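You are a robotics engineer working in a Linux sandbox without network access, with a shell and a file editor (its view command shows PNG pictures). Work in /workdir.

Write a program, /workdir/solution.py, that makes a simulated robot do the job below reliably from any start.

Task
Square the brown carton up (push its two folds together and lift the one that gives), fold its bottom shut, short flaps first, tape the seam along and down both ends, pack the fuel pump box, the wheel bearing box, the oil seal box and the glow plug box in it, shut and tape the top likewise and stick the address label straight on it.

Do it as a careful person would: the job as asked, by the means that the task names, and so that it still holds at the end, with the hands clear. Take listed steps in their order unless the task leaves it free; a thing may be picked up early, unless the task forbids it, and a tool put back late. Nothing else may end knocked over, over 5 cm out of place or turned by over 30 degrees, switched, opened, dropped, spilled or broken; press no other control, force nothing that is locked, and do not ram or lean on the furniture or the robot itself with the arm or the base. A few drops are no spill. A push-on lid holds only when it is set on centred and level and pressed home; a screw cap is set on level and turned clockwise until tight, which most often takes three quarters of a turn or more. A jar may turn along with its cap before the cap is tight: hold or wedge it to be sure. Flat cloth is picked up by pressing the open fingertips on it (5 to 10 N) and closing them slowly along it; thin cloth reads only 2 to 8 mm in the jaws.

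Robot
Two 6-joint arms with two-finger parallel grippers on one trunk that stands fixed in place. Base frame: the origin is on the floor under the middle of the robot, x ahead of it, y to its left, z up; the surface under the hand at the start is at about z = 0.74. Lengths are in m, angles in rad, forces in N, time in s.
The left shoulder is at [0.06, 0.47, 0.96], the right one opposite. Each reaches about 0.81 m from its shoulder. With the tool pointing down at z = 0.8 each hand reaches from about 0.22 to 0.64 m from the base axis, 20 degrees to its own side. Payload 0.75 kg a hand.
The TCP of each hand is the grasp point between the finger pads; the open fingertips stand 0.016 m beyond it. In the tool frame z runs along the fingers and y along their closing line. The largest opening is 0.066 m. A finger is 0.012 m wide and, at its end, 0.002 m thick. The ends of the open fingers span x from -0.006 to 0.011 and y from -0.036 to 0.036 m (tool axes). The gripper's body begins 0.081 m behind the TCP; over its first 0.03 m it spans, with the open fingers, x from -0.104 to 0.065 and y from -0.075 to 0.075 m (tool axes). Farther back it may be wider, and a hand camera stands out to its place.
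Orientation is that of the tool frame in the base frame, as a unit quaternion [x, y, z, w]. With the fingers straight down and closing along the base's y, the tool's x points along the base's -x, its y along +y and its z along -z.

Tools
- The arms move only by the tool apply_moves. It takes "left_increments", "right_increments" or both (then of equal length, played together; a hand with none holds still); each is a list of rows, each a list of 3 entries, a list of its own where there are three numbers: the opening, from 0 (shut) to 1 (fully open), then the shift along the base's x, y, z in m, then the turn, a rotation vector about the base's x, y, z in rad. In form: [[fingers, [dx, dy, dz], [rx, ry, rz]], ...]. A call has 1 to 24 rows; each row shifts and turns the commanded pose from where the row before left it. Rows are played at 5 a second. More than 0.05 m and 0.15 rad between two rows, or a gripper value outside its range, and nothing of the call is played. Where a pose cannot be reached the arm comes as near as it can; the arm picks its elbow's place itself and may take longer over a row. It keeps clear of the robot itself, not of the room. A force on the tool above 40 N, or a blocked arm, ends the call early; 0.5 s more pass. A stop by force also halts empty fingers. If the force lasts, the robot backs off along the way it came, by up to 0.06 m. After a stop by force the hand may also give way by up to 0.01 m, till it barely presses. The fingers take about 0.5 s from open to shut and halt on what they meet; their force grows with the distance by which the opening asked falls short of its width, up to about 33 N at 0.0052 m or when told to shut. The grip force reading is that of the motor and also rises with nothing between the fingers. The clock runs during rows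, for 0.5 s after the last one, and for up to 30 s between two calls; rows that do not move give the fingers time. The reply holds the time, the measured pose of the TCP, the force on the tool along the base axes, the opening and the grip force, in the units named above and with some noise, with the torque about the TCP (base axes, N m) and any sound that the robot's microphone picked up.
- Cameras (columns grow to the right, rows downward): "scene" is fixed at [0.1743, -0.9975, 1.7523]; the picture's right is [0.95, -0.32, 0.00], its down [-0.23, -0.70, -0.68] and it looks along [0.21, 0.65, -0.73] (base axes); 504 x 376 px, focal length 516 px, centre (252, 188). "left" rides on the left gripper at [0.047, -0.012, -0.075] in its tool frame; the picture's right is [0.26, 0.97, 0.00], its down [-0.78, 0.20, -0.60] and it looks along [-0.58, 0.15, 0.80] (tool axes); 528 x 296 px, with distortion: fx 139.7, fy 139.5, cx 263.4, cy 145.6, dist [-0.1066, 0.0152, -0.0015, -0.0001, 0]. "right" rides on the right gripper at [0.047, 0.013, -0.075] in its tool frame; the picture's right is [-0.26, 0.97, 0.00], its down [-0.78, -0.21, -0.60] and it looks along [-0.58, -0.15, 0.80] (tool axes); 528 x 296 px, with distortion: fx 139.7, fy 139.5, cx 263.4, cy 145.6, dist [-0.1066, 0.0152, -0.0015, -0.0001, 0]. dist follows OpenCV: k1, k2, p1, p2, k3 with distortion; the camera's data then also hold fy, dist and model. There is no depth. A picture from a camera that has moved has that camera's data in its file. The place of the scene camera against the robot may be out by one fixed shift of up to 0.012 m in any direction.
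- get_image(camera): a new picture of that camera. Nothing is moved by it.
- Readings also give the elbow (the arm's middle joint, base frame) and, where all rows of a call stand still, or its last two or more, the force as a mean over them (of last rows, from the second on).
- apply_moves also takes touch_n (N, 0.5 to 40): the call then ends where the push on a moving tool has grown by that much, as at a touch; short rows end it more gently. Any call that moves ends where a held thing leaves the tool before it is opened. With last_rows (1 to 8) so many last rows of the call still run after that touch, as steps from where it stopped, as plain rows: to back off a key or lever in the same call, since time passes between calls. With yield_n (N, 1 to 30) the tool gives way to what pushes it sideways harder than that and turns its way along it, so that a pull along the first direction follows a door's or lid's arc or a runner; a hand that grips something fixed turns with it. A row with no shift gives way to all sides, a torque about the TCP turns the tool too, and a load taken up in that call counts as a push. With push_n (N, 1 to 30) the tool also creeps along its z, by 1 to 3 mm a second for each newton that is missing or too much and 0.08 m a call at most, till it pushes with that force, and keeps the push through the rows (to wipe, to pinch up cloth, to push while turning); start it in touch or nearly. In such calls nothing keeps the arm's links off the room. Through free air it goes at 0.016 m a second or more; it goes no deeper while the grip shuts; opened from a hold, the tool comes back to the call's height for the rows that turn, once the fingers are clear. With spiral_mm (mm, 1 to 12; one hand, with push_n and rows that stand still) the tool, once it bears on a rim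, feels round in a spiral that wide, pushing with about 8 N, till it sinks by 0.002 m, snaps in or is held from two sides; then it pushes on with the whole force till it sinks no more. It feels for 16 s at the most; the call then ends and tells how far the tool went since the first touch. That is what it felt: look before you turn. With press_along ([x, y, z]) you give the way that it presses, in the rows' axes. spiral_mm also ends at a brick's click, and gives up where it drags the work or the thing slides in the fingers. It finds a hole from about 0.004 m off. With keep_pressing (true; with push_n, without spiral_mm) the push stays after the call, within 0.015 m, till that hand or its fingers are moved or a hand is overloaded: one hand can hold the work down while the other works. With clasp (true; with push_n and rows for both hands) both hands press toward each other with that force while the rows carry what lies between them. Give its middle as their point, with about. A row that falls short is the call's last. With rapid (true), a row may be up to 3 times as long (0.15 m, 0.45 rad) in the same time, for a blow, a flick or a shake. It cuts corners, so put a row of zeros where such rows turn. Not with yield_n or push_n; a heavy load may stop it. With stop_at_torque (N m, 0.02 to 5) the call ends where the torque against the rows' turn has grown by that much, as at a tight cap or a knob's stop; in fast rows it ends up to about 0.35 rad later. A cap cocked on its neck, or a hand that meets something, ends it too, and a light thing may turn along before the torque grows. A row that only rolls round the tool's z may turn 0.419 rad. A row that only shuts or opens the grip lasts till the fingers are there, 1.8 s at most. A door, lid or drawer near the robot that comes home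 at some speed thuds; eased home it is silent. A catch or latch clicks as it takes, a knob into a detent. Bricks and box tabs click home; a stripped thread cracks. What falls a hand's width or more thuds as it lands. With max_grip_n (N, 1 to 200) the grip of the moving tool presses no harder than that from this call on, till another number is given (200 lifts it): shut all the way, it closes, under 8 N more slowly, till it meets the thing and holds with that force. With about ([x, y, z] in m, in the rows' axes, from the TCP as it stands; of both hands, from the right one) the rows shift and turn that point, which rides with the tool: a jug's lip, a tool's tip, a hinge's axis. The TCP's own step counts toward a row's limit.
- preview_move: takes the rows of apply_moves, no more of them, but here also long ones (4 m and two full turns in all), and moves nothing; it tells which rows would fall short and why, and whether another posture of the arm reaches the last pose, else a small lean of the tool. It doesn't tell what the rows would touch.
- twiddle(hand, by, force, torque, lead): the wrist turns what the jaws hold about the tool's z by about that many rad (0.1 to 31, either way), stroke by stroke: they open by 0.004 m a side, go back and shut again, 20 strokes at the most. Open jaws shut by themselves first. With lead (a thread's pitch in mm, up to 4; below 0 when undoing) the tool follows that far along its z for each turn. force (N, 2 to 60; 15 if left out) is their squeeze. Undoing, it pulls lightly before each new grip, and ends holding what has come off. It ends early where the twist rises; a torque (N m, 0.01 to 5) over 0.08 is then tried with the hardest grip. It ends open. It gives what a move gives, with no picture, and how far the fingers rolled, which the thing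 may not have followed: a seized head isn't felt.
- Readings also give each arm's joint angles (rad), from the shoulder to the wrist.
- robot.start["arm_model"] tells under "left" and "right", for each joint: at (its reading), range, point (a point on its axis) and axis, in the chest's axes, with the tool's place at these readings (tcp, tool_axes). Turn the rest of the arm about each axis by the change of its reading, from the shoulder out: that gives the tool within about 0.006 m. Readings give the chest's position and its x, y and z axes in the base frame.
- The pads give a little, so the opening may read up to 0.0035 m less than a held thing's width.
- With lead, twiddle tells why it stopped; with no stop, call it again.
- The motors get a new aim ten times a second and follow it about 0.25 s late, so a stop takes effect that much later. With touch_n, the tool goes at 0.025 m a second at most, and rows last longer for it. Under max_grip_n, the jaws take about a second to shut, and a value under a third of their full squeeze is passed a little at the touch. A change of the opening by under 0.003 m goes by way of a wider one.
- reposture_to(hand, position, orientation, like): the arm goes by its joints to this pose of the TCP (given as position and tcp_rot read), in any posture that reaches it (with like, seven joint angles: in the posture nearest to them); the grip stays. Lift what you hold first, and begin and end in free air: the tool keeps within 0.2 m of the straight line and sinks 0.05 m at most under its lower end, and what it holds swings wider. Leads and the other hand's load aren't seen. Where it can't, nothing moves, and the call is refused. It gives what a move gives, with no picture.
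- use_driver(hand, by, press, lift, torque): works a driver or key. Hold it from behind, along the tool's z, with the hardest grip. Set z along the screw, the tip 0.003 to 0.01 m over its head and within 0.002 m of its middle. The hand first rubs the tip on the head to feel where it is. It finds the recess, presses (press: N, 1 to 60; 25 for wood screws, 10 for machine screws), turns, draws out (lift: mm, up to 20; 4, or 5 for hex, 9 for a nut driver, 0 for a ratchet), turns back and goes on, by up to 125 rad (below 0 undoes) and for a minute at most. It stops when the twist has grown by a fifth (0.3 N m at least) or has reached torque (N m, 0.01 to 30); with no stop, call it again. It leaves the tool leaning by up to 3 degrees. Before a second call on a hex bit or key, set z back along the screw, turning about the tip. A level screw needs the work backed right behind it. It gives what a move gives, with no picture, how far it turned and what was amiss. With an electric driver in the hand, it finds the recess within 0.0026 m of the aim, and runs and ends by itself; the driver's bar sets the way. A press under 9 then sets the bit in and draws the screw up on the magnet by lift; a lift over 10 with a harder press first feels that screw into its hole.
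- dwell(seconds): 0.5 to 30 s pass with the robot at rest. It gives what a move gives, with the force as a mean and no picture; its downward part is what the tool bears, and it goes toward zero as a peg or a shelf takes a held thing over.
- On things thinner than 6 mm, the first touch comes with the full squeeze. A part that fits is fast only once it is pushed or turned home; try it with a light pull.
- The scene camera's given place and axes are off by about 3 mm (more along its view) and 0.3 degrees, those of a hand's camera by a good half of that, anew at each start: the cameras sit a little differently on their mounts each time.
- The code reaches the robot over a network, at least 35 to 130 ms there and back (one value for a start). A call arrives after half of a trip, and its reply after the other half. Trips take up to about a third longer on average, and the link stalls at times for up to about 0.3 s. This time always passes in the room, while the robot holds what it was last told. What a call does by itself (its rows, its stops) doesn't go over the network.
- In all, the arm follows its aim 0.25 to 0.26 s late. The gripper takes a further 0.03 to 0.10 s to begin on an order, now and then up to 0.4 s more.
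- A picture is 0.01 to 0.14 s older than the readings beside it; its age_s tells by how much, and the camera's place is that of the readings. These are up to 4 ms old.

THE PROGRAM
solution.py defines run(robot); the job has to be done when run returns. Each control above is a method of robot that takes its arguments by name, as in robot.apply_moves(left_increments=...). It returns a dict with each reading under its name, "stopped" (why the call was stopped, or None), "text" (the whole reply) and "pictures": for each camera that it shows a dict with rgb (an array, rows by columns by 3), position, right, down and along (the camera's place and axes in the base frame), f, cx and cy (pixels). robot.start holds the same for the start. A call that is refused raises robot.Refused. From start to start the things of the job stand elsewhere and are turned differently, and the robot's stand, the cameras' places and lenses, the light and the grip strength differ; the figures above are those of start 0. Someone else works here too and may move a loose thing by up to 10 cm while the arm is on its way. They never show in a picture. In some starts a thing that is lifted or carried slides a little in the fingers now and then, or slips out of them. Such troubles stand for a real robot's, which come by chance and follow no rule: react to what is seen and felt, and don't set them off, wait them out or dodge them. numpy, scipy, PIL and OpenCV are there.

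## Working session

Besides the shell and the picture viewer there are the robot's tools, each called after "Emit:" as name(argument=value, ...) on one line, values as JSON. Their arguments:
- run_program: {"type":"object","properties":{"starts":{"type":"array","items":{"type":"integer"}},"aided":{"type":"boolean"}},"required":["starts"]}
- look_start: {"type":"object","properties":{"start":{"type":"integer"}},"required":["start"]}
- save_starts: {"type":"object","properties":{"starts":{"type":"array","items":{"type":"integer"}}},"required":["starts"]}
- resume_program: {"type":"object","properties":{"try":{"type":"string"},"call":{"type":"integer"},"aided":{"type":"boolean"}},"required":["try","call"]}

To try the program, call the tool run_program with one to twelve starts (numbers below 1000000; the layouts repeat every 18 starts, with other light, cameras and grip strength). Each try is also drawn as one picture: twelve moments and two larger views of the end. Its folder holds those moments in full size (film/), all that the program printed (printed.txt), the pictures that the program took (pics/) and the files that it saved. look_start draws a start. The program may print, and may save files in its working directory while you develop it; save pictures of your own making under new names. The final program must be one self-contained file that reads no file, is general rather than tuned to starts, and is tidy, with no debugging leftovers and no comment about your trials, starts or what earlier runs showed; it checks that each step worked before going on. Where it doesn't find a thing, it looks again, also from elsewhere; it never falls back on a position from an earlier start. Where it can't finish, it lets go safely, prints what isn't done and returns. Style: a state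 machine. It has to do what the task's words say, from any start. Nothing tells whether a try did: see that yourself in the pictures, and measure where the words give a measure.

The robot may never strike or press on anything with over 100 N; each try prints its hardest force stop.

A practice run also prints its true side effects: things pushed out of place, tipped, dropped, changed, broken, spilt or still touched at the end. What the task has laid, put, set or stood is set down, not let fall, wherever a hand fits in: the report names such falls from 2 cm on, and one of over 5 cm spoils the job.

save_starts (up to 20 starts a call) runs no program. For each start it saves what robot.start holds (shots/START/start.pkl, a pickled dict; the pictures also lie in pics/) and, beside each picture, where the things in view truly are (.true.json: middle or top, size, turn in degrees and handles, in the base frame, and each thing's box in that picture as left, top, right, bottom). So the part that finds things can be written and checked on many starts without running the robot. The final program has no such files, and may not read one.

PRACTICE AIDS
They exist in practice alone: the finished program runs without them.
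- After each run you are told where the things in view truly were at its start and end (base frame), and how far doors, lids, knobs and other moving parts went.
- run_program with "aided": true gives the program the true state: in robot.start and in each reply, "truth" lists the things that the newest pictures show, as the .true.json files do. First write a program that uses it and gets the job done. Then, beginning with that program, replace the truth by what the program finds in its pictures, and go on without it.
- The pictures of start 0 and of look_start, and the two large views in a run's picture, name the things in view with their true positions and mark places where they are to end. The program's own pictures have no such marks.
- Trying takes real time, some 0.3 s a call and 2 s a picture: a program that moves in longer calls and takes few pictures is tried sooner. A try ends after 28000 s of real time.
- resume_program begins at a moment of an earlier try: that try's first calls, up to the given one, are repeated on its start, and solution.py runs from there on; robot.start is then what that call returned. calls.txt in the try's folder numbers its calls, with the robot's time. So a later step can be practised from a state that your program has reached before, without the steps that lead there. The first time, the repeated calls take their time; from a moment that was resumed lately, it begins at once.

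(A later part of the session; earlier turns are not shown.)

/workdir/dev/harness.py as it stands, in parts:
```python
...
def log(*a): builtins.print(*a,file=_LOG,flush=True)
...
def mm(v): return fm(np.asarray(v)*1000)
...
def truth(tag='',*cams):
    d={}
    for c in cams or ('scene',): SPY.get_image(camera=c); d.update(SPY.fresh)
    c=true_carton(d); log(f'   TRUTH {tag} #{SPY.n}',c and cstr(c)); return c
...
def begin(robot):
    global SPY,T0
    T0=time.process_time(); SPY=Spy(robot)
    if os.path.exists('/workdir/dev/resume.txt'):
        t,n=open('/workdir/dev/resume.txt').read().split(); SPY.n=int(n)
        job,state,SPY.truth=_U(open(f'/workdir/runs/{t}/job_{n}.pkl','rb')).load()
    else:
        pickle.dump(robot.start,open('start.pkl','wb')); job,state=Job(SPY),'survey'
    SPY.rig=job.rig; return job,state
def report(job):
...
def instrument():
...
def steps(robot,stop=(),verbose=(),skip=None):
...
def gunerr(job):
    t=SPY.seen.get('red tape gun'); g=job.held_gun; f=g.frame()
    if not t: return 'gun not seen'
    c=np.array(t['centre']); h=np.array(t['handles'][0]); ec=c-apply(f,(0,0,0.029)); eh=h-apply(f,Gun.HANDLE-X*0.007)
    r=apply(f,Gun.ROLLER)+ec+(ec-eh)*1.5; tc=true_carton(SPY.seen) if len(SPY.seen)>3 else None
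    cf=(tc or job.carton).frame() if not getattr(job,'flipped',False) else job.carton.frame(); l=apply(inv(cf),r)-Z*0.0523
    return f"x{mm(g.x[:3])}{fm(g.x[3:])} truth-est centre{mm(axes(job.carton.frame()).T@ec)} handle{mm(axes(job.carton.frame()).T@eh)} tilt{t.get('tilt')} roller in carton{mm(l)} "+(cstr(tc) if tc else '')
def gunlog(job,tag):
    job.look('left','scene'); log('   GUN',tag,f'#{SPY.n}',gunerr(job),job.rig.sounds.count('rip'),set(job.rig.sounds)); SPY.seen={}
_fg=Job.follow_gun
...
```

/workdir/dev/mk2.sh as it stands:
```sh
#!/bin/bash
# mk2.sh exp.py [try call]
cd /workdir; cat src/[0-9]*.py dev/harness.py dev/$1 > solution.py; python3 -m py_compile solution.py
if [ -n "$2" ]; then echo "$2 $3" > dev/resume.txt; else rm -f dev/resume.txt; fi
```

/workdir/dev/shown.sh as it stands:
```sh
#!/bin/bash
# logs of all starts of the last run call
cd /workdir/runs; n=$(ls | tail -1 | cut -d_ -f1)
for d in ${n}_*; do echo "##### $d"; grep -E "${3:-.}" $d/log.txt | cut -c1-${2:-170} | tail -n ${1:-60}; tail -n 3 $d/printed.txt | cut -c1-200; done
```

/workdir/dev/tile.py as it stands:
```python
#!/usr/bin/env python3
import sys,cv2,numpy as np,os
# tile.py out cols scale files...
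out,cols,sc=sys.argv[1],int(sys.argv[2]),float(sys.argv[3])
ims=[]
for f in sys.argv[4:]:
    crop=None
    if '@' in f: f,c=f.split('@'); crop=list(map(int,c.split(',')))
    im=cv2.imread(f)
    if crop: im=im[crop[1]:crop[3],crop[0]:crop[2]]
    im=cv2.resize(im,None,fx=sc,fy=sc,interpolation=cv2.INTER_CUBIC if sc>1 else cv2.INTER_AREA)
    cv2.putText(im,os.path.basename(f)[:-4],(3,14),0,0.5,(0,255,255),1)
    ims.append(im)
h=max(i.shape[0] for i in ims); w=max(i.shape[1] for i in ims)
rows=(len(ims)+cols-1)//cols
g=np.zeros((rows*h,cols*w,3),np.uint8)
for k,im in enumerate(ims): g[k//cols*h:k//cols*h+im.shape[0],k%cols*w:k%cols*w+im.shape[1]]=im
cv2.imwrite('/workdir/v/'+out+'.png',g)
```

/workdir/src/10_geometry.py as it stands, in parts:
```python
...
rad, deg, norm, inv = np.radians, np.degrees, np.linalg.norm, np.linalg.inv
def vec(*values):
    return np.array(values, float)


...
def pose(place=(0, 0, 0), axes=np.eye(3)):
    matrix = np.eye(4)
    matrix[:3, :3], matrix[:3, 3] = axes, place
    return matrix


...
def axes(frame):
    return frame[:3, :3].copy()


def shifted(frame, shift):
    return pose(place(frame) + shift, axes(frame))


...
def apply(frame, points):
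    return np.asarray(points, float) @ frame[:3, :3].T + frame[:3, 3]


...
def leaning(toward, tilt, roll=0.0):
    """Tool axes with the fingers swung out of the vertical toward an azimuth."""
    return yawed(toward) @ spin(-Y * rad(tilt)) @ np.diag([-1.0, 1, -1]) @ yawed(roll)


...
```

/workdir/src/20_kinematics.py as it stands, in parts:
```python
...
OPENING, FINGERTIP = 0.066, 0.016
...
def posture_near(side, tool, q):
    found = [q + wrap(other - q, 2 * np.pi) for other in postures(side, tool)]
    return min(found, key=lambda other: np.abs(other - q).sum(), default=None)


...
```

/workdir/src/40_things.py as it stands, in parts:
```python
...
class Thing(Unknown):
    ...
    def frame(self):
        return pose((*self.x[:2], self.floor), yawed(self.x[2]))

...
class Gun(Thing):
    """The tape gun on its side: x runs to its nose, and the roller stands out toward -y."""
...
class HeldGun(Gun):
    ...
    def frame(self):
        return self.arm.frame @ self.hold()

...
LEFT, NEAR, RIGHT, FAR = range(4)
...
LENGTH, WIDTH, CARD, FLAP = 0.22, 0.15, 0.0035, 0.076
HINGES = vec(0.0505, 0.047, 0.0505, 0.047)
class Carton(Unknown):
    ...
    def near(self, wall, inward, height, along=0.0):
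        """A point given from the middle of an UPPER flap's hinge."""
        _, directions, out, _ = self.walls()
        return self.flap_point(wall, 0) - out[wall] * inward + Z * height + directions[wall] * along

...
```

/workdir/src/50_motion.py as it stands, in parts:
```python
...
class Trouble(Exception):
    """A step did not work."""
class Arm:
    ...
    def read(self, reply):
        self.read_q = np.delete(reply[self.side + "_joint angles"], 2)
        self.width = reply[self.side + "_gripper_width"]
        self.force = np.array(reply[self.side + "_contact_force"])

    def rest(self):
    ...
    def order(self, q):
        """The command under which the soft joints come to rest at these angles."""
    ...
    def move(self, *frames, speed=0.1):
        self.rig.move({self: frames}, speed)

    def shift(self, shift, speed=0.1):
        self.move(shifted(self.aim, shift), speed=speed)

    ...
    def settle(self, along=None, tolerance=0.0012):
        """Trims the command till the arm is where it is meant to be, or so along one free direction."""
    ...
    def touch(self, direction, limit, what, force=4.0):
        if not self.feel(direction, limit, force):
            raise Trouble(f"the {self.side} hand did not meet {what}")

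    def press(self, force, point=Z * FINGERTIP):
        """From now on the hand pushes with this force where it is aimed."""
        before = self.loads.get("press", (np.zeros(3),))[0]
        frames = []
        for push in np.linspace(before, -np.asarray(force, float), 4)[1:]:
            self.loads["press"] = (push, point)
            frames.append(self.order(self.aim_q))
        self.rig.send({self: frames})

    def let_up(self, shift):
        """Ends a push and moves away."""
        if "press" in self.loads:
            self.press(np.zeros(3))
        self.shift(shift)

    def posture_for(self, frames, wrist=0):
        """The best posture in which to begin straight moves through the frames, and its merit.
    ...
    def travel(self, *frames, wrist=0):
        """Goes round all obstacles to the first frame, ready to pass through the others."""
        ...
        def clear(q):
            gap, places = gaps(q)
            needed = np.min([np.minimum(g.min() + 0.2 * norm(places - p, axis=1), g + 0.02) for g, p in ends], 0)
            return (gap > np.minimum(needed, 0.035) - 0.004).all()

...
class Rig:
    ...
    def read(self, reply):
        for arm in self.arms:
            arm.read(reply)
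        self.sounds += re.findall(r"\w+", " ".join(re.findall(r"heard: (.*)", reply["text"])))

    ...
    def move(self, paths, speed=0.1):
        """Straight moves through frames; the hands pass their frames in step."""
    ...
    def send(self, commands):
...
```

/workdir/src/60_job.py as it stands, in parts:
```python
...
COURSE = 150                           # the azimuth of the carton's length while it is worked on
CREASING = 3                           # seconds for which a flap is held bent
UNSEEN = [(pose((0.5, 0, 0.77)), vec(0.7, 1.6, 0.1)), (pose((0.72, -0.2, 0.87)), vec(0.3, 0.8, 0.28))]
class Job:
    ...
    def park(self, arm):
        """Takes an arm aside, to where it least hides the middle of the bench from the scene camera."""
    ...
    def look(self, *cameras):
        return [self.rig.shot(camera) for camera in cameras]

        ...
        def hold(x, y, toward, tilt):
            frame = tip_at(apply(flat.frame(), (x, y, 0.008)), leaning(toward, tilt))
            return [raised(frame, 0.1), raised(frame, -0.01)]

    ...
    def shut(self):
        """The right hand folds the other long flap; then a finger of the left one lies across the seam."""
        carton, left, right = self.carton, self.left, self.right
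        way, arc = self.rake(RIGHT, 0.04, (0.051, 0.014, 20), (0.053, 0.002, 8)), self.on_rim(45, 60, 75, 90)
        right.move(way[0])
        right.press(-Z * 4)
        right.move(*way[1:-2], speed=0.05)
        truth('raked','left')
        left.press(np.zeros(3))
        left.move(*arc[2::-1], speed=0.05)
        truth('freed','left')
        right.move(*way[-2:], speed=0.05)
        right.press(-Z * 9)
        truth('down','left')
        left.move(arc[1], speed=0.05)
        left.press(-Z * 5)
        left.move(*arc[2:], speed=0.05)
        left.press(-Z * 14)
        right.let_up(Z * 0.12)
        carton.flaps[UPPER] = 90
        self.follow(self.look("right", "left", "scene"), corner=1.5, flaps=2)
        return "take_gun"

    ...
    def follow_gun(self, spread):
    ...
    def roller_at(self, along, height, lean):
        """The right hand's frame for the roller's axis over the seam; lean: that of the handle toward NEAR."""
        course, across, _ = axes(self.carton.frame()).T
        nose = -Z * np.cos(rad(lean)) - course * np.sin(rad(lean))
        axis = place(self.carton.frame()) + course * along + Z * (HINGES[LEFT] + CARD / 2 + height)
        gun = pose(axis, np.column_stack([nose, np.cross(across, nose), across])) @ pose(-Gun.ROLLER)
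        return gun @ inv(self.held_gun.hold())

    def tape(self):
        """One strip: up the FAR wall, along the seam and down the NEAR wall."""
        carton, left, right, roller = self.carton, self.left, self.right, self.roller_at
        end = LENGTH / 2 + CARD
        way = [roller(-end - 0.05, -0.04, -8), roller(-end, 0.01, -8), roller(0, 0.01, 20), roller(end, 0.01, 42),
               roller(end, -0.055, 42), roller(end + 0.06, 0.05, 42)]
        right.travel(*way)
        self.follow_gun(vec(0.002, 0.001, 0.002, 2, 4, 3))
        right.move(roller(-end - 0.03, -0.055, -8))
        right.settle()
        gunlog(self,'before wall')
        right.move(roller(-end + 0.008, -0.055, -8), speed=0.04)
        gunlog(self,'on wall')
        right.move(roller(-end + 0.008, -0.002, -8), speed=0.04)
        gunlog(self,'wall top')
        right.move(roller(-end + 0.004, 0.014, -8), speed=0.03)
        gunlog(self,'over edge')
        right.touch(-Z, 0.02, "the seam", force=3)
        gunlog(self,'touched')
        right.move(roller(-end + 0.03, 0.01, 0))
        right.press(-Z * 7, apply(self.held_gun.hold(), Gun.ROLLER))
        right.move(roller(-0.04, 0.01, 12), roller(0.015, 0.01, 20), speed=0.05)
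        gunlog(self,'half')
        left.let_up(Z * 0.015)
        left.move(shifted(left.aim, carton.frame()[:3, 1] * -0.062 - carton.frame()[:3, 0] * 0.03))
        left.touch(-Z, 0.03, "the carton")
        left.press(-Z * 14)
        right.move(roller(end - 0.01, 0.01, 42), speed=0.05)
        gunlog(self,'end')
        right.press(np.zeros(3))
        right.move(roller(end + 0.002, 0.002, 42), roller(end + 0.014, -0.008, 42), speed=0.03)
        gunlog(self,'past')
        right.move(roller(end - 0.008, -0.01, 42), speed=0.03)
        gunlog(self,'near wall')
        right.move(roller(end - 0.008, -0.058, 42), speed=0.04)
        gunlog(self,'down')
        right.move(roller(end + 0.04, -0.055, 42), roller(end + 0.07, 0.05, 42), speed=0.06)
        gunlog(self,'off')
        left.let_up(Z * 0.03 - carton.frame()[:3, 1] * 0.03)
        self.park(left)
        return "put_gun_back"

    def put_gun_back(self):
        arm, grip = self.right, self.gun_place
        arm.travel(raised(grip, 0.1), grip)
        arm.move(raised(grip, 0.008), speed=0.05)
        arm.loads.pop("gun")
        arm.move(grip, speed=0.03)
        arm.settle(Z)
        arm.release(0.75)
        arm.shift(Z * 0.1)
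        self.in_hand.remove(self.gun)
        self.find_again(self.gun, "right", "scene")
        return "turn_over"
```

```bash
cd /workdir; cat src/30_vision.py; ls runs | tail -20
```

```text
# ---------------------------------------------------------------- fitting shapes to pictures

class Unknown:
    """Numbers to be estimated, with what is believed of them beforehand."""

    def __init__(self, value, spread=0.0):
        self.x = np.array(value, float)
        self.believe(spread)

    def believe(self, spread):
        self.mean, self.spread = self.x.copy(), np.broadcast_to(spread, self.x.shape).astype(float)


@lru_cache
def pixel_rays(lens, width, height):
    """Unit rays, in the camera's axes, of every second pixel."""
    fx, fy, cx, cy, k1, k2 = lens[:6]
    x, y = np.meshgrid((np.arange(0, width, 2) + 0.5 - cx) / fx, (np.arange(0, height, 2) + 0.5 - cy) / fy)
    true, seen = np.linspace(0, 3, 300), np.hypot(x, y) + 1e-9
    scale = np.interp(seen, true * (1 + k1 * true ** 2 + k2 * true ** 4), true) / seen
    rays = np.dstack([x * scale, y * scale, np.ones_like(x)])
    return (rays / norm(rays, axis=2, keepdims=True)).astype(np.float32)


class Shot:
    """One picture. Its camera's frame follows the calibration."""

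    def __init__(self, picture, mount, balls, arm=None):
        self.rgb = np.asarray(picture["rgb"], np.uint8)
        self.size = vec(*self.rgb.shape[1::-1])
        self.given = pose(picture["position"], np.column_stack([picture[k] for k in ("right", "down", "along")]))
        self.lens = (picture["f"], picture.get("fy", picture["f"]), picture["cx"], picture["cy"],
                     *picture.get("dist", [0] * 5)[:4])
        self.mount, self.side = mount, arm and arm.side
        self.unknowns = [mount]
        if arm:
            self.q, self.offsets, self.play = arm.read_q, arm.offsets, Unknown(np.zeros(6), JOINT_PLAY)
            self.given = inv(forward(arm.side, self.q)) @ self.given
            self.unknowns += [self.offsets, self.play]
        image = self.rgb.astype(np.float32)
        self.smooth = cv2.GaussianBlur(image, (0, 0), 0.6)
        self.level = cv2.GaussianBlur(image.mean(2), (0, 0), 2.5) + 25
        self.hsv = cv2.cvtColor(self.smooth / 255, cv2.COLOR_RGB2HSV)
        self.robot = self.robot_depth(balls)

    def frame(self):
        frame = self.given @ pose(self.mount.x[:3], spin(self.mount.x[3:]))
        return forward(self.side, self.q + self.offsets.x + self.play.x) @ frame if self.side else frame

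    def pixels(self, local):
        """Pixels of points that are given in the camera's axes."""
        fx, fy, cx, cy, k1, k2, p1, p2 = self.lens
        depth = np.maximum(local[..., 2], 1e-4)
        x, y = local[..., 0] / depth, local[..., 1] / depth
        r2 = np.minimum(x * x + y * y, 30)
        gain = 1 + k1 * r2 + k2 * r2 * r2
        return np.stack([(x * gain + 2 * p1 * x * y + p2 * (r2 + 2 * x * x)) * fx + cx,
                         (y * gain + 2 * p2 * x * y + p1 * (r2 + 2 * y * y)) * fy + cy], -1)

    def project(self, points):
        return self.pixels(apply(inv(self.frame()), points))

    @staticmethod
    def sample(image, pixels):
        grid = np.asarray(pixels, np.float32).reshape(-1, pixels.shape[-2], 2)
        values = cv2.remap(image, grid, None, cv2.INTER_LINEAR, borderMode=cv2.BORDER_REPLICATE)
        return values.reshape(pixels.shape[:-1] + image.shape[2:])

    def robot_depth(self, balls):
        """For each pixel, how far away the robot is if that is what it shows."""
        rays = pixel_rays(self.lens, *self.size)
        depth = np.full(rays.shape[:2], 9.0, np.float32)
        for centre, radius in zip(apply(inv(self.frame()), balls[:, :3]), balls[:, 3]):
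            distance = norm(centre)
            if distance > radius * 1.05:
                cone = min(np.arcsin(radius / distance) * 1.5 + 0.03, 1.5)
                hit = rays @ (centre / distance).astype(np.float32) > np.cos(cone)
                depth[hit] = np.minimum(depth[hit], distance)
        depth = cv2.resize(depth, self.rgb.shape[1::-1], interpolation=cv2.INTER_NEAREST)
        colourful = np.ptp(self.smooth, axis=2) > 24
        grey = ((self.hsv[..., 2] < 0.45) & ~colourful).astype(np.uint8)
        grey = cv2.dilate(cv2.morphologyEx(grey, cv2.MORPH_OPEN, np.ones((3, 3))), np.ones((7, 7)))
        return np.where(grey > 0, depth, np.float32(9))

    def shows(self, local, pixels):
        """Whether points lie in the picture and in front of the robot."""
        inside = (pixels > 2).all(-1) & (pixels < self.size - 3).all(-1) & (local[..., 2] > 0.015)
        return inside & (self.sample(self.robot, pixels) > norm(local, axis=-1))

    def colour(self, name):
        """From 0 to 1, how well each pixel matches a named colour."""
        match = 1.0
        for channel, (low, high, soft) in enumerate(COLOURS[name]):
            off = self.hsv[..., channel] - (low + high) / 2
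            off = wrap(off) if channel == 0 else off
            match = match * np.clip(((high - low) / 2 - np.abs(off)) / soft + 0.5, 0, 1)
        return match.astype(np.float32)

    def look_at(self, image, points):
        """An image's values at points of the room, and which of the points can be seen."""
        local = apply(inv(self.frame()), points)
        pixels = self.pixels(local)
        return self.sample(image, pixels), self.shows(local, pixels)


JOINT_PLAY = rad(vec(0.12, 0.1, 0.12, 0.3, 0.3, 0.25))
ANY_HUE = (-400, 400, 1)
COLOURS = {"red": ((-15, 12, 5), (0.33, 2, 0.15), (0.2, 2, 0.1)),
           "orange": ((20, 40, 4), (0.72, 2, 0.08), (0.45, 2, 0.15)),
           "yellow": ((42, 65, 5), (0.4, 2, 0.15), (0.4, 2, 0.15)),
           "green": ((90, 170, 15), (0.25, 2, 0.12), (0.12, 2, 0.08)),
           "blue": ((200, 245, 10), (0.38, 2, 0.15), (0.18, 2, 0.1)),
           "tan": ((28, 46, 4), (0.2, 0.68, 0.08), (0.5, 2, 0.2)),
           "brown": ((12, 46, 5), (0.3, 0.85, 0.1), (0.15, 2, 0.1)),
           "white": (ANY_HUE, (-1, 0.2, 0.08), (0.6, 2, 0.15)),
           "dark": (ANY_HUE, (-1, 2, 0.1), (-1, 0.33, 0.12))}


def hidden(eye, points, faces):
    """Which points lie behind one of the faces (each a corner and two sides)."""
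    corner, a, b = faces[:, 0], faces[:, 1], faces[:, 2]
    normal, rays = np.cross(a, b), points - eye
    depth = ((corner - eye) * normal).sum(1) / (rays @ normal.T + 1e-15)
    behind = (depth > 0) & (depth < 1 - 0.004 / norm(rays, axis=1, keepdims=True))
    for dual in (np.cross(b, normal), np.cross(normal, a)):
        dual = dual / (normal * normal).sum(1, keepdims=True)
        share = ((eye - corner) * dual).sum(1) + depth * (rays @ dual.T)
        behind &= (share > 0) & (share < 1)
    return behind.any(1)


def slopes(function, unknowns, free):
    """The derivatives of a function by all free numbers; it depends on the given unknowns only."""
    value = function()
    result = np.zeros((len(free),) + value.shape)
    for row, (unknown, index) in enumerate(free):
        if unknown in unknowns:
            unknown.x[index] += 1e-5
            result[row] = (function() - value) / 1e-5
            unknown.x[index] -= 1e-5
    return value, result


class Evidence:
    """The contrast across each visible piece of edge, and how the free numbers move that piece.

    Steps of the free numbers are counted in units of their spread."""
    PITCH = 0.5

    def __init__(self, things, shots, unknowns, reach, others=()):
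        self.free = [(u, i) for u in unknowns for i in np.flatnonzero(u.spread)]
        self.spread = vec(*[u.spread[i] for u, i in self.free])
        self.start = vec(*[u.x[i] - u.mean[i] for u, i in self.free]) / self.spread
        self.offsets = np.arange(-reach, reach + 0.01, self.PITCH)
        shapes = [slopes(thing.edges, [thing], self.free) for thing in things]
        edges, motion = np.concatenate([s[0] for s in shapes]), np.concatenate([s[1] for s in shapes], 1)
        faces = np.concatenate([thing.faces() for thing in (*things, *others)])
        parts = [self.measure(shot, edges, motion, faces) for shot in shots]
        self.shot = np.repeat(np.arange(len(shots)), [len(part[0]) for part in parts])
        self.edge, self.pixels, self.slope, self.contrast = (np.concatenate(p) for p in zip(*parts))
        self.slope *= self.spread

    def measure(self, shot, edges, motion, faces):
        view, swing = slopes(lambda: inv(shot.frame()), shot.unknowns, self.free)
        share = np.linspace(0, 1, 61)[1::2]
        points = edges[:, None, 0] + share[:, None] * (edges[:, None, 1] - edges[:, None, 0])
        local = apply(view, points)
        pixels = shot.pixels(local)
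        run = np.cumsum(norm(np.gradient(pixels, axis=1), axis=2), 1) / 3.5 + 0.5
        edge, at = np.nonzero((np.diff(np.floor(run), axis=1, prepend=0) > 0) & shot.shows(local, pixels))
        seen = ~hidden(place(shot.frame()), points[edge, at], faces)
        edge, at = edge[seen], at[seen]
        points, local, pixels = points[edge, at], local[edge, at], pixels[edge, at]
        if not len(edge):
            return edge, pixels, np.zeros((0, len(self.free))), np.zeros((0, len(self.offsets)))
        lens = np.stack([shot.pixels(local + d * 1e-5) - pixels for d in (X, Y, Z)], -1) / 1e-5
        along = np.einsum("nij,nj->ni", lens, (edges[edge, 1] - edges[edge, 0]) @ axes(view).T)
        along /= norm(along, axis=1, keepdims=True) + 1e-12
        across = along[:, ::-1] * [-1, 1]
        weight = share[at, None]
        moves = (motion[:, edge, 0] * (1 - weight) + motion[:, edge, 1] * weight) @ axes(view).T
        moves += np.einsum("fij,nj->fni", swing[:, :3, :3], points) + swing[:, None, :3, 3]
        slope = np.einsum("ni,nij,fnj->nf", across, lens, moves, optimize=True)
        steps = np.arange(self.offsets[0] - 1, self.offsets[-1] + 1.01, self.PITCH)
        line = pixels[:, None] + across[:, None] * steps[:, None]
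        profile = sum(shot.sample(shot.smooth, line + along[:, None] * k) for k in (-3, -1, 1, 3)) / 4
        change, line = profile[:, 4:] - profile[:, :-4], line[:, 2:-2]
        tint = change - change.mean(2, keepdims=True)
        contrast = (norm(change, axis=2) + 2 * norm(tint, axis=2)) / shot.sample(shot.level, line)
        around = cv2.blur(contrast, (15, 1), borderType=cv2.BORDER_REFLECT)
        contrast = contrast ** 2 / (contrast ** 2 + (0.08 + 1.2 * around) ** 2)
        return edge, pixels, slope, np.where(shot.shows(local[:, None], line), contrast, 0.2)

    def score(self, steps, contrast):
        index = np.rint(steps @ self.slope.T / self.PITCH).astype(int) + len(self.offsets) // 2
        values = contrast[np.arange(len(contrast)), np.clip(index, 0, len(self.offsets) - 1)]
        return values.sum(1) - 1.5 * ((self.start + steps) ** 2).sum(1)

    def search(self, width):
        """The best step that a random search finds."""
        random, count = np.random.default_rng(0), len(self.free)
        contrast = cv2.GaussianBlur(cv2.dilate(self.contrast, np.ones((1, 3))), (7, 1), 1.5)
        contrast[:, [0, -1]] = 0.15
        steps = random.normal(size=(3000, count)) * width * random.random((3000, 1)) ** 0.5
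        steps[0] = 0
        for _ in range(14):
            best = steps[np.argsort(-self.score(steps, contrast))[:25]]
            noise = random.normal(size=(600, count)) * width * 0.05 ** random.random((600, 1))
            noise *= random.random((600, count)) < random.uniform(0.1, 0.8, (600, 1))
            steps = np.vstack([best, np.repeat(best, 24, 0) + noise])
        return best[0]

    def polish(self, step):
        """The step that lays the edges on the nearest ridges of contrast."""
        ridges = self.contrast ** 4
        for blur in np.geomspace(1.5, 0.7, 10):
            near = ridges * np.exp(-0.5 * ((self.offsets - (self.slope @ step)[:, None]) / blur) ** 2)
            total = near.sum(1) + 1e-9
            weighted = self.slope.T * (0.5 * total / (total + 0.1))
            step = np.linalg.solve(weighted @ self.slope + np.eye(len(step)),
                                   weighted @ (near @ self.offsets / total) - self.start)
        return step

    def take(self, step):
        for (unknown, index), change in zip(self.free, step * self.spread):
            unknown.x[index] += change

    def support(self):
        """For each piece of edge, the contrast right at it."""
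        return self.contrast[:, np.abs(self.offsets) < 0.9].max(1)


def fit(things, shots, unknowns, reaches=(16, 8), others=()):
    """Adjusts the unknowns till the things' edges lie on those in the pictures."""
    for stage, reach in enumerate((*reaches, 5)):
        evidence = Evidence(things, shots, unknowns, reach, others)
        if len(evidence.edge):
            step = evidence.search(0.4 ** stage) if stage < len(reaches) else np.zeros(len(evidence.free))
            evidence.take(evidence.polish(step))
    return Evidence(things, shots, [], 5, others)


058_start4
059_start12
059_start4
060_start1
060_start12
060_start4
060_start9
061_start12
061_start4
061_start9
062_start12
062_start4
062_start9
063_start4
064_start4
065_start4
066_start4
067_start4
068_start4
069_start4
```

```bash
cd /workdir; cut -c1-230 runs/069_start4/log.txt | tail -50; echo; cut -c1-230 runs/068_start4/log.txt | tail -40; ls runs/069_start4 runs/069_start4/film
```

```text
    travel:590 #208 r (611,-310,1066) e(-2,1,2) r(-0,0,0) F(-6,0,-5) w21.6 lee0.67
  follow_gun #211 x(-0,-0,-3)(0,43,0) truth-est centre(-3,-1,-0) handle(-3,-0,-0) tilt91 roller in carton(-161,-5,-38) o(414,-213,866) az154 w(-0.00,-0.00,1.00) th87 U(89,90,90,90) L(-2,0,3,-0)
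    move:592 #212 r (598,-304,1029) e(3,-1,-4) r(-0,0,-0) F(6,0,-4) w21.6 lee0.72
    settle:592 #216 r (593,-302,1035) e(-3,2,1) r(0,0,0) F(1,0,-3) w21.6 lee0.74
    before [] T (0.03,0.07,0.00)
    move:594 #217 r (567,-298,1036) e(6,-11,2) r(-1,-2,-1) F(9,-1,-4) w21.8 lee0.86
    pre 0.008 [] T (-0.32,-0.55,-0.07)
    move:594 #218 r (559,-297,1038) e(8,-16,4) r(-1,-2,-1) F(8,-2,-4) w22.0 lee0.90
    pre 0.02 [] T (-0.45,-0.70,-0.04)
    move:594 #219 r (549,-295,1037) e(9,-18,3) r(-1,-2,-1) F(8,-3,-2) w22.8 lee0.93
    pre 0.032 [] T (-0.56,-0.74,-0.06)
   GUN pressed #221 x(-0,-0,-3)(0,43,0) truth-est centre(-6,-2,-0) handle(4,0,-1) tilt92 roller in carton(-125,5,-68) o(414,-214,866) az154 w(-0.00,-0.00,1.00) th87 U(89,90,90,90) L(-2,0,3,-0) 0 set()
    move:597 #222 r (549,-294,1057) e(9,-17,3) r(-1,-2,-1) F(6,-3,-6) w22.8 lee0.94
    up -0.05 [] T (-0.50,-1.01,-0.10)
    move:597 #223 r (548,-294,1077) e(8,-17,3) r(-1,-2,-1) F(6,-2,-7) w22.8 lee0.95
    up -0.03 ['rip'] T (-0.45,-0.96,-0.02)
    move:597 #224 r (546,-293,1096) e(7,-16,2) r(-2,-2,-1) F(6,-3,-5) w22.8 lee0.96
    up -0.01 ['rip'] T (-0.47,-1.00,-0.01)
   GUN up #226 x(-0,-0,-3)(0,43,0) truth-est centre(-5,-2,1) handle(4,0,-0) tilt91 roller in carton(-124,5,-10) o(409,-215,868) az155 w(-0.02,0.00,1.00) th87 U(90,90,90,90) L(-3,0,6,-0) 0 set()
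    move:599 #227 r (596,-305,1093) e(0,-2,-1) r(-0,1,-0) F(-6,-0,-6) w21.8 lee0.73
    off [] T (0.04,-0.04,0.00)

   TRUTH raked #172 o(410,-220,866) az152 w(-0.00,-0.00,1.00) th87 U(90,90,57,90) L(1,0,1,0)
    press:314 #173 l (332,-188,923) e(-4,-0,-4) r(0,1,-0) F(-1,3,1) w0.0 lee0.33
    move:315 #174 l (353,-165,982) e(-1,4,3) r(-0,0,0) F(3,-4,-1) w0.0 lee0.40
   TRUTH freed #175 o(411,-220,866) az152 w(-0.00,0.00,1.00) th87 U(53,89,57,89) L(1,0,0,-0)
    move:317 #176 r (444,-268,939) e(1,-3,4) r(-0,-0,-0) F(0,0,8) w0.0 lee0.78
    press:318 #177 r (444,-268,937) e(1,-3,2) r(0,-0,-0) F(-0,-2,8) w0.0 lee0.79
   TRUTH down #178 o(418,-207,866) az153 w(-0.00,0.00,1.00) th88 U(53,90,87,89) L(1,0,-2,-0)
    move:320 #179 l (350,-178,971) e(1,3,8) r(-1,-0,-0) F(-2,4,2) w0.0 lee0.38
    press:321 #180 l (350,-179,964) e(2,2,1) r(0,-0,0) F(1,1,5) w0.0 lee0.37
    move:322 #181 l (350,-187,929) e(6,5,4) r(-0,0,0) F(-2,9,7) w0.0 lee0.31
    press:323 #182 l (350,-188,924) e(6,4,0) r(0,-0,-0) F(-2,7,17) w0.0 lee0.30
    let_up:324 #184 r (445,-269,1053) e(2,-3,-2) r(0,0,-0) F(-2,-1,-1) w0.0 lee0.41
  follow #187 o(415,-213,866) az154 w(-0.00,0.00,1.00) th87 U(89,90,90,90) L(-1,0,2,-0) | q0.47 e(-3,-2,0) r(0,0,1) th-1 U(-1,-1,-1,-1)
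=== take_gun at call 187 t=278 cpu=1
    travel:341 #189 r (468,-618,871) e(1,1,2) r(0,0,-0) F(1,-2,-2) w49.8 lee0.49
  again #191 tape gun moved 1 q0.65 at(511,-593)11 err(-3,0,1)
    move:345 #192 r (466,-618,802) e(-0,1,-2) r(-0,0,0) F(1,0,1) w49.8 lee0.47
    settle:346 #196 r (465,-619,804) e(-2,-1,-0) r(-0,0,-0) F(-0,-0,-2) w49.8 lee0.47
    move:347 #197 r (468,-619,773) e(1,-1,4) r(-0,-0,0) F(-1,2,1) w49.8 lee0.50
    settle:348 #201 r (467,-617,771) e(0,1,2) r(-0,-0,0) F(0,-1,1) w49.8 lee0.49
    fingers:349 #202 r (467,-617,771) e(0,2,2) r(-0,-0,0) F(1,-1,2) w21.6 lee0.50
    shift:355 #203 r (467,-618,890) e(1,0,1) r(-0,-0,0) F(1,0,-6) w21.6 lee0.51
  follow_gun #206 x(-1,1,-3)(0,42,0) truth-est centre(-3,-1,1) handle(3,3,3) tilt1 roller in carton(-412,243,-34) o(415,-213,866) az154 w(-0.00,0.00,1.00) th87 U(89,90,90,90) L(-2,0,3,-0)
=== tape at call 206 t=300 cpu=3
    travel:382 #208 r (611,-311,1065) e(-1,1,2) r(0,0,0) F(-5,0,-6) w21.6 lee0.67
  follow_gun #211 x(-1,-1,-3)(0,43,-0) truth-est centre(-2,-1,-1) handle(-3,1,6) tilt91 roller in carton(-157,-7,-50) o(414,-214,866) az154 w(-0.00,-0.00,1.00) th87 U(89,90,90,90) L(-2,0,3,-0)
    move:384 #212 r (599,-304,1044) e(3,-0,-5) r(-0,0,0) F(5,-0,-3) w21.6 lee0.72
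    settle:385 #213 r (597,-304,1048) e(1,-0,-0) r(-0,-0,0) F(5,-0,-4) w21.6 lee0.73
   GUN before wall #215 x(-1,-1,-3)(0,43,-0) truth-est centre(-3,-1,-1) handle(-4,1,6) tilt91 roller in carton(-143,-4,-68) o(414,-214,866) az154 w(-0.00,-0.00,1.00) th87 U(89,90,90,90) L(-2,0,3,-0) 0 set()
    move:387 #216 r (567,-300,1051) e(5,-12,3) r(-1,-2,-1) F(8,-2,-3) w21.8 lee0.87
   GUN on wall #218 x(-1,-1,-3)(0,43,-0) truth-est centre(-3,-1,-0) handle(-2,0,6) tilt91 roller in carton(-125,5,-64) o(414,-214,866) az154 w(-0.00,-0.00,1.00) th87 U(89,90,90,90) L(-2,0,3,-0) 0 set()
    move:389 #219 r (564,-296,1110) e(2,-8,9) r(-1,-2,-0) F(1,-1,-4) w21.6 lee0.88
   GUN wall top #221 x(-1,-1,-3)(0,43,-0) truth-est centre(-3,-1,-0) handle(-2,-0,6) tilt91 roller in carton(-120,3,-6) o(414,-214,866) az154 w(-0.00,0.00,1.00) th87 U(89,90,90,90) L(-2,0,3,-0) 0 set()
    move:391 #222 r (567,-291,1118) e(1,-2,0) r(-0,-0,-0) F(-5,-1,-6) w21.6 lee0.83
   GUN over edge #224 x(-1,-1,-3)(0,43,-0) truth-est centre(-4,-2,0) handle(-2,0,7) tilt91 roller in carton(-118,-3,3) o(414,-214,866) az154 w(-0.00,-0.00,1.00) th87 U(89,90,90,90) L(-2,0,3,-0) 0 set()
TROUBLE tape the right hand did not meet the seam
 #231 l (349,-190,924) e(5,2,0) r(-0,0,-0) F(2,3,15) w0.0 lee0.29
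 #231 r (571,-298,1095) e(5,-8,-1) r(-1,-1,-1) F(9,-0,-3) w21.6 lee0.85
   TRUTH trouble #234 o(414,-214,867) az154 w(0.00,-0.00,1.00) th87 U(89,90,90,90) L(-2,0,3,-0)
sounds {'rip'}
runs/069_start4:
calls.txt
film
film.png
gun211_0.png
gun211_1.png
gun211_2.png
log.txt
p0209.pkl
p0210.pkl
p0211.pkl
p0220.pkl
p0221.pkl
p0225.pkl
p0226.pkl
pics
printed.txt
solution.py

runs/069_start4/film:
00_220s.png
01_232s.png
02_246s.png
03_259s.png
04_274s.png
05_289s.png
06_289s.png
07_301s.png
08_311s.png
09_320s.png
10_324s.png
11_327s.png
```

```bash
cd /workdir; cat > dev/t1.py <<'EOF'
def run(robot):
    job,state=begin(robot); instrument(); SPY.verbose=False
    carton,left,right=job.carton,job.left,job.right; end=LENGTH/2+CARD
    across=carton.frame()[:3,1]
    def roller(a,h,l,y=0): return shifted(job.roller_at(a,h,l),across*y)
    def rips(tag): log('   ',tag,job.rig.sounds, 'T %.2f'%(np.array(SPY.last['right_torque'])@across),'w%.1f'%(right.width*1000)); job.rig.sounds.clear()
    right.travel(roller(-end - 0.05, -0.04, -8), roller(-end, 0.01, -8), roller(0, 0.01, 20), roller(end, 0.01, 42))
    job.follow_gun(vec(0.002, 0.001, 0.002, 2, 4, 3))
    right.move(roller(-end - 0.03, -0.07, -8)); right.settle(); rips('before')
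    first=None
    for pre in (0.004,0.009,0.014,0.019,0.024,0.029):
        right.move(roller(-end-0.02,-0.075,-8),speed=0.06)
        right.move(roller(-end+pre,-0.075,-8),speed=0.04); rips(f'pre {pre}')
        right.move(roller(-end+pre,-0.05,-8),speed=0.04); n=len(job.rig.sounds); rips(f'   up')
        right.move(roller(-end+pre,-0.025,-8),speed=0.04); n+=len(job.rig.sounds); rips(f'   up')
        if n: break
    right.move(roller(-end+0.002,-0.025,-8),speed=0.04); rips('lighter')
    right.move(roller(-end+0.002,-0.002,-8),speed=0.04); rips('up')
    gunlog(job,'up')
    right.move(roller(-end-0.03,0.0,-8),speed=0.04); rips('off')
    for h in (0.03,0.06,0.09,0.12):
        right.move(roller(-end-0.02,h,10),speed=0.06); rips(f'away {h}')
    try:
        job.put_gun_back()
        right.travel(pose(carton.near(FAR,-0.09,-0.03),leaning(150,0))); job.look('right')
    except Trouble as e: log('TROUBLE',e)
EOF
dev/mk2.sh t1.py 068_start4 206
```

```text
(no output)
```

Emit:
resume_program(try="068_start4", call=206, aided=true)

```text
start 4: the program ran to its end; ended at 371 s after 41 calls; force stops 0; side effects: sp carton back bottom is still touched; sp carton is still touched; sp carton front bottom is still touched; picture: runs/070_start4/film.png
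truly, at the start (base frame, m): brown carton middle [0.475, -0.177, 0.742], turned -90.0 degrees; fuel pump box middle [0.499, 0.108, 0.76], turned -65.0 degrees; brown carton inside top [0.43, -0.177, 0.818], turned -90.0 degrees; wheel bearing box middle [0.361, -0.005, 0.752], turned 19.0 degrees; oil seal box middle [0.504, -0.023, 0.756], turned 6.0 degrees; glow plug box middle [0.37, 0.138, 0.754], turned -94.0 degrees; address label middle [0.61, 0.083, 0.815], turned -90.0 degrees; brown carton left bottom flap middle [0.39, -0.142, 0.748], turned to 0.0 degrees (shut 90.0, open 0.0); brown carton front bottom flap middle [0.386, -0.177, 0.742], turned to 0.0 degrees (shut 90.0, open 0.0); brown carton back bottom flap middle [0.386, -0.327, 0.751], turned to 0.0 degrees (shut 90.0, open 0.0); brown carton left wall middle [0.475, -0.142, 0.748], turned to 2.0 degrees (shut 90.0, open 0.0); brown carton back wall middle [0.475, -0.327, 0.751], turned to 178.0 degrees (shut 90.0, open 0.0); brown carton left top flap middle [0.56, -0.142, 0.748], turned to 0.0 degrees (shut 90.0, open 0.0); brown carton front top flap middle [0.564, -0.177, 0.742], turned to 0.0 degrees (shut 90.0, open 0.0); brown carton back top flap middle [0.564, -0.327, 0.751], turned to 0.0 degrees (shut 90.0, open 0.0)
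truly, at the end (base frame, m): brown carton middle [0.45, -0.146, 0.866], turned 154.0 degrees; fuel pump box middle [0.499, 0.108, 0.76], turned -65.0 degrees; brown carton inside top [0.416, -0.215, 0.911], turned 154.0 degrees; wheel bearing box middle [0.361, -0.005, 0.752], turned 19.0 degrees; glow plug box middle [0.37, 0.138, 0.754], turned -94.0 degrees; address label middle [0.61, 0.083, 0.815], turned -90.0 degrees; brown carton back bottom flap middle [0.394, -0.247, 0.917], turned to 90.3 degrees (shut 90.0, open 0.0); brown carton front bottom flap middle [0.433, -0.181, 0.917], turned to 89.4 degrees (shut 90.0, open 0.0); brown carton left wall middle [0.514, -0.263, 0.866], turned to 87.4 degrees (shut 90.0, open 0.0); brown carton back wall middle [0.377, -0.282, 0.866], turned to 92.6 degrees (shut 90.0, open 0.0); brown carton left bottom flap middle [0.48, -0.245, 0.913], turned to 90.0 degrees (shut 90.0, open 0.0); brown carton left top flap middle [0.514, -0.263, 0.782], turned to -0.2 degrees (shut 90.0, open 0.0); brown carton back top flap middle [0.378, -0.28, 0.778], turned to 3.2 degrees (shut 90.0, open 0.0); brown carton front top flap middle [0.451, -0.145, 0.778], turned to -2.1 degrees (shut 90.0, open 0.0); leaflet middle [0.849, -0.252, 0.873], turned -90.0 degrees; red tape gun middle [0.52, -0.595, 0.769], turned 10.0 degrees
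truly, parts that move: brown carton left bottom flap turns from 90 (shut) to 0 (open) degrees: 0 at the start, 0 to 90 on the way, 90 at the end; brown carton front bottom flap turns from 90 (shut) to 0 (open) degrees: 0 at the start, 0 to 89.4 on the way, 89.4 at the end; brown carton back bottom flap turns from 90 (shut) to 0 (open) degrees: 0 at the start, 0 to 90.3 on the way, 90.3 at the end; brown carton left wall turns from 90 (shut) to 0 (open) degrees: 2 at the start, 2 to 87.4 on the way, 87.4 at the end; brown carton back wall turns from 90 (shut) to 0 (open) degrees: 178 at the start, 92.6 to 178 on the way, 92.6 at the end; brown carton left top flap turns from 90 (shut) to 0 (open) degrees: 0 at the start, -0.2 to 0 on the way, -0.2 at the end; brown carton front top flap turns from 90 (shut) to 0 (open) degrees: 0 at the start, -2.1 to 0 on the way, -2.1 at the end; brown carton back top flap turns from 90 (shut) to 0 (open) degrees: 0 at the start, 0 to 3.2 on the way, 3.2 at the end
```

```bash
cd /workdir; dev/shown.sh 60 220; d=runs/$(ls runs | tail -1); python3 dev/tile.py a 1 1.6 $(ls $d/pics/*right.png | tail -1)
```

```text
##### 070_start4
  follow_gun #211 x(-1,-1,-2)(-0,43,0) truth-est centre(-2,-1,-1) handle(-3,1,-1) tilt91 roller in carton(-158,-6,-38) o(414,-214,866) az154 w(-0.00,-0.00,1.00) th87 U(89,0,90,90) L(-2,0,3,-0)
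    before [] T -0.06 w21.6
    pre 0.004 [] T 0.50 w21.6
       up [] T 0.58 w21.6
       up [] T 0.62 w21.6
    pre 0.009 [] T 0.63 w21.6
       up [] T 0.69 w21.8
       up ['rip'] T 0.69 w21.8
    lighter [] T 0.40 w21.8
    up [] T 0.40 w21.8
   GUN up #226 x(-1,-1,-2)(-0,43,0) truth-est centre(-3,-1,-2) handle(-1,1,-2) tilt91 roller in carton(-124,-1,-3) o(414,-214,867) az154 w(-0.00,-0.00,1.00) th87 U(89,0,90,90) L(-2,0,3,-0) 0 set()
    off [] T 0.05 w21.8
    away 0.03 [] T -0.21 w21.6
    away 0.06 [] T -0.10 w21.6
      NOTE #230 heard: snap
    away 0.09 ['snap'] T -0.14 w21.6
    away 0.12 [] T -0.08 w21.6
  again #243 tape gun moved 6 q0.65 at(516,-595)11 err(-4,0,1)
```

View /workdir/v/a.png

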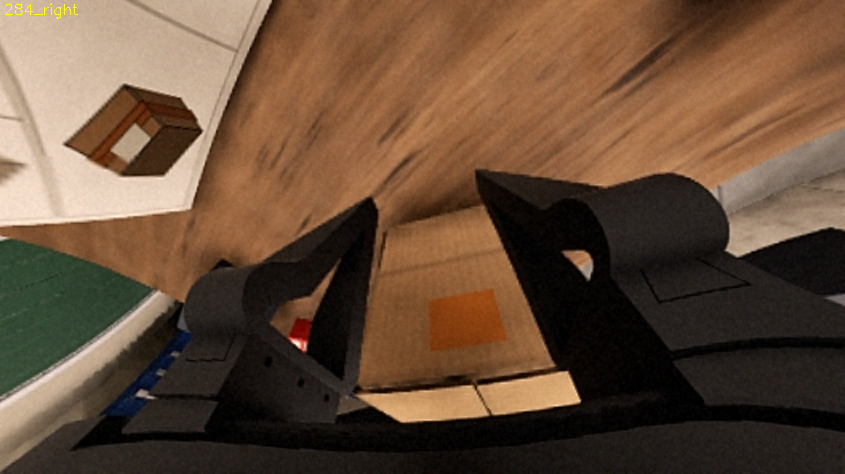

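```bash
cd /workdir; python3 - <<'EOF'
import re
p='src/50_motion.py'; s=open(p).read()
s=s.replace('''        self.force = np.array(reply[self.side + "_contact_force"])
''','''        self.force, self.torque = (np.array(reply[self.side + name]) for name in ("_contact_force", "_torque"))
''')
s=s.replace('''    def press(self, force, point=Z * FINGERTIP):
        """From now on the hand pushes with this force where it is aimed."""
        before = self.loads.get("press", (np.zeros(3),))[0]
        frames = []
        for push in np.linspace(before, -np.asarray(force, float), 4)[1:]:
            self.loads["press"] = (push, point)
            frames.append(self.order(self.aim_q))
        self.rig.send({self: frames})
''','''    def press(self, force, point=None, aim=None):
        """From now on the hand pushes with this force where it is aimed, with its fingertips or another point."""
        before, tips = self.loads.get("press", (np.zeros(3), Z * FINGERTIP))
        goal = self.aim_q if aim is None else posture_near(self.side, aim, self.aim_q)
        frames = []
        for push, q in list(zip(np.linspace(before, -force, 4), np.linspace(self.aim_q, goal, 4)))[1:]:
            self.loads["press"] = (push, tips if point is None else point)
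            frames.append(self.order(q))
        self.rig.send({self: frames})
''')
s=s.replace('''            self.press(np.zeros(3))
        self.shift(shift)
''','''            self.press(np.zeros(3))
            del self.loads["press"]
        self.shift(shift)
''')
open(p,'w').write(s)
p='src/60_job.py'; s=open(p).read()
a=s.index('    def tape(self):'); b=s.index('    def put_gun_back')
s=s[:a]+'''    def tape(self):
        """One strip: up the FAR wall, along the seam and down the NEAR wall."""
        carton, left, right, roller = self.carton, self.left, self.right, self.roller_at
        course, across, _ = axes(carton.frame()).T
        wall, down = LENGTH / 2 + CARD + ROLLER, -0.06

        def where():
            return apply(inv(carton.frame()) @ self.held_gun.frame(), Gun.ROLLER) - Z * (HINGES[LEFT] + CARD / 2)

        def bear(sense, free, twist):
            """Leans on a wall till the twist in the wrist shows that the roller presses hard enough."""
            for _ in range(8):
                log('   bear',right.torque @ across - free, mm(where()))
                if (right.torque @ across - free) * sense > twist:
                    return
                right.shift(course * sense * 0.003)
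            raise Trouble("the roller does not bear on the carton's wall")

        right.travel(roller(-wall - 0.04, -0.04, -8), roller(-wall, ROLLER, -8), roller(0, ROLLER, 20),
                     roller(wall, ROLLER, 42), roller(wall, down, 42), roller(wall + 0.03, 0.06, 42))
        self.follow_gun(vec(0.002, 0.001, 0.002, 2, 4, 3))
        point = apply(self.held_gun.hold(), Gun.ROLLER)
        right.move(roller(-wall - 0.02, down, -8))
        right.settle()
        free = right.torque @ across
        right.move(roller(-wall, down, -8), speed=0.04)
        right.press(course * 4, point)
        bear(1, free, 0.8)
        gunlog(self,'on wall')
        right.shift(Z * (-down - 0.006), speed=0.04)
        gunlog(self,'wall top')
        for _ in range(12):
            right.shift(Z * 0.002)
            log('   up',right.torque @ across - free, mm(where()), right.force)
            if right.torque @ across - free < 0.45:
                break
        along, _, top = where()
        right.press(-Z * 7, aim=roller(along, top, -8))
        gunlog(self,'on top')
        right.move(roller(-0.05, top, 8), roller(0.015, top, 22), speed=0.05)
        gunlog(self,'half')
        left.let_up(Z * 0.015)
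        left.move(shifted(left.aim, across * -0.062 - course * 0.03))
        left.touch(-Z, 0.03, "the carton")
        left.press(-Z * 14)
        right.move(roller(wall - ROLLER - 0.004, top, 42), speed=0.05)
        gunlog(self,'end')
        for angle, force in ((20, 7), (45, 7), (70, 6), (90, 4.5)):
            out = course * np.sin(rad(angle)) + Z * np.cos(rad(angle))
            right.press(-out * force, aim=shifted(roller(wall - ROLLER, top - ROLLER, 42), out * ROLLER))
            log('   arc',right.torque @ across - free, mm(where()), right.force)
        right.move(roller(wall, -0.012, 42), speed=0.03)
        gunlog(self,'near wall')
        bear(-1, free, 0.9)
        right.shift(Z * (down + 0.012), speed=0.04)
        gunlog(self,'down')
        right.let_up(course * 0.025)
        log('   free',right.torque @ across - free, mm(where()), right.force)
        right.move(roller(wall + 0.03, 0.07, 42), speed=0.06)
        gunlog(self,'off')
        left.let_up(Z * 0.03 - across * 0.03)
        self.park(left)
        return "put_gun_back"

'''+s[b:]
s=s.replace('''CREASING = 3 ''','''ROLLER = 0.01                          # the radius of the tape gun's roller
CREASING = 3 ''')
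s=s.replace("        truth('raked','left')\n","").replace("        truth('freed','left')\n","").replace("        truth('down','left')\n","")
s=s.replace("(0.051, 0.014, 20), (0.053, 0.002, 8)","(0.047, 0.016, 20), (0.047, 0.002, 8)")
open(p,'w').write(s)
p='dev/harness.py'; s=open(p).read()
s=s.replace("gunerr(job),job.rig.sounds.count('rip'),set(job.rig.sounds))","gunerr(job).split('roller in')[-1],'T%.2f'%(job.right.torque@job.carton.frame()[:3,1]),'w%.1f'%(job.right.width*1000),job.rig.sounds.count('rip'),set(job.rig.sounds))")
s=s.replace("    SPY.rig=job.rig; return job,state","    SPY.rig=job.rig; job.rig.read(robot.start); return job,state")
open(p,'w').write(s)
EOF
cat > dev/t1.py <<'EOF'
def run(robot):
    job=steps(robot,verbose=()); carton,left,right=job.carton,job.left,job.right
    right.travel(pose(carton.near(FAR,-0.07,0.04),leaning(150,0))); job.look('right')
    right.travel(pose(carton.near(FAR,0.07,0.12),leaning(150,0))); job.look('right')
    job.park(right)
    left.travel(pose(carton.near(NEAR,-0.05,0.05),leaning(-30,20))); job.look('left','scene')
EOF
dev/mk2.sh t1.py 068_start4 206
```

```text
(no output)
```

Emit:
resume_program(try="068_start4", call=206, aided=true)

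```text
start 4: the program crashed; ended at 392 s after 76 calls; force stops 0; side effects: sp carton front bottom is still touched; sp gun is still touched; picture: runs/071_start4/film.png
truly, at the start (base frame, m): brown carton middle [0.475, -0.177, 0.742], turned -90.0 degrees; fuel pump box middle [0.499, 0.108, 0.76], turned -65.0 degrees; brown carton inside top [0.43, -0.177, 0.818], turned -90.0 degrees; wheel bearing box middle [0.361, -0.005, 0.752], turned 19.0 degrees; oil seal box middle [0.504, -0.023, 0.756], turned 6.0 degrees; glow plug box middle [0.37, 0.138, 0.754], turned -94.0 degrees; address label middle [0.61, 0.083, 0.815], turned -90.0 degrees; brown carton left bottom flap middle [0.39, -0.142, 0.748], turned to 0.0 degrees (shut 90.0, open 0.0); brown carton front bottom flap middle [0.386, -0.177, 0.742], turned to 0.0 degrees (shut 90.0, open 0.0); brown carton back bottom flap middle [0.386, -0.327, 0.751], turned to 0.0 degrees (shut 90.0, open 0.0); brown carton left wall middle [0.475, -0.142, 0.748], turned to 2.0 degrees (shut 90.0, open 0.0); brown carton back wall middle [0.475, -0.327, 0.751], turned to 178.0 degrees (shut 90.0, open 0.0); brown carton left top flap middle [0.56, -0.142, 0.748], turned to 0.0 degrees (shut 90.0, open 0.0); brown carton front top flap middle [0.564, -0.177, 0.742], turned to 0.0 degrees (shut 90.0, open 0.0); brown carton back top flap middle [0.564, -0.327, 0.751], turned to 0.0 degrees (shut 90.0, open 0.0)
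truly, at the end (base frame, m): brown carton middle [0.45, -0.145, 0.866], turned 154.0 degrees; fuel pump box middle [0.499, 0.108, 0.76], turned -65.0 degrees; brown carton inside top [0.417, -0.214, 0.911], turned 154.0 degrees; wheel bearing box middle [0.361, -0.005, 0.752], turned 19.0 degrees; oil seal box middle [0.504, -0.023, 0.756], turned 6.0 degrees; glow plug box middle [0.37, 0.138, 0.754], turned -94.0 degrees; address label middle [0.61, 0.083, 0.815], turned -90.0 degrees; brown carton front bottom flap middle [0.434, -0.179, 0.917], turned to 90.2 degrees (shut 90.0, open 0.0); brown carton right bottom flap middle [0.347, -0.182, 0.913], turned to 89.9 degrees (shut 90.0, open 0.0); red tape gun middle [0.436, -0.379, 1.038], turned -162.0 degrees; brown carton back bottom flap middle [0.394, -0.246, 0.917], turned to 90.0 degrees (shut 90.0, open 0.0); brown carton left bottom flap middle [0.481, -0.243, 0.913], turned to 89.9 degrees (shut 90.0, open 0.0); brown carton back wall middle [0.378, -0.28, 0.866], turned to 92.6 degrees (shut 90.0, open 0.0); brown carton front top flap middle [0.451, -0.144, 0.778], turned to -1.2 degrees (shut 90.0, open 0.0); brown carton back top flap middle [0.378, -0.279, 0.778], turned to 2.3 degrees (shut 90.0, open 0.0); label feeder middle [0.636, 0.083, 0.777], turned -90.0 degrees
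truly, parts that move: brown carton left bottom flap turns from 90 (shut) to 0 (open) degrees: 0 at the start, 0 to 90 on the way, 89.9 at the end; brown carton front bottom flap turns from 90 (shut) to 0 (open) degrees: 0 at the start, 0 to 90.2 on the way, 90.2 at the end; brown carton back bottom flap turns from 90 (shut) to 0 (open) degrees: 0 at the start, 0 to 90.3 on the way, 90 at the end; brown carton left wall turns from 90 (shut) to 0 (open) degrees: 2 at the start, 2 to 87.4 on the way, 87.4 at the end; brown carton back wall turns from 90 (shut) to 0 (open) degrees: 178 at the start, 92.6 to 178 on the way, 92.6 at the end; brown carton left top flap turns from 90 (shut) to 0 (open) degrees: 0 at the start, -0.2 to 0 on the way, -0.2 at the end; brown carton front top flap turns from 90 (shut) to 0 (open) degrees: 0 at the start, -2.6 to 0 on the way, -1.2 at the end; brown carton back top flap turns from 90 (shut) to 0 (open) degrees: 0 at the start, 0 to 3.8 on the way, 2.3 at the end
Traceback (most recent call last):
  File "solution.py", line 1713, in run
    left.travel(pose(carton.near(NEAR,-0.05,0.05),leaning(-30,20))); job.look('left','scene')
    ~~~~~~~~~~~^^^^^^^^^^^^^^^^^^^^^^^^^^^^^^^^^^^^^^^^^^^^^^^^^^^^
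  File "solution.py", line 1671, in g
    try: r=f(s,*a,**k)
           ~^^^^^^^^^^
  File "solution.py", line 921, in travel
    raise Trouble(f"the {self.side} arm does not reach {place(frames[0]).round(2)}")
<run_path>.Trouble: the left arm does not reach [ 0.27 -0.14  0.96]
```

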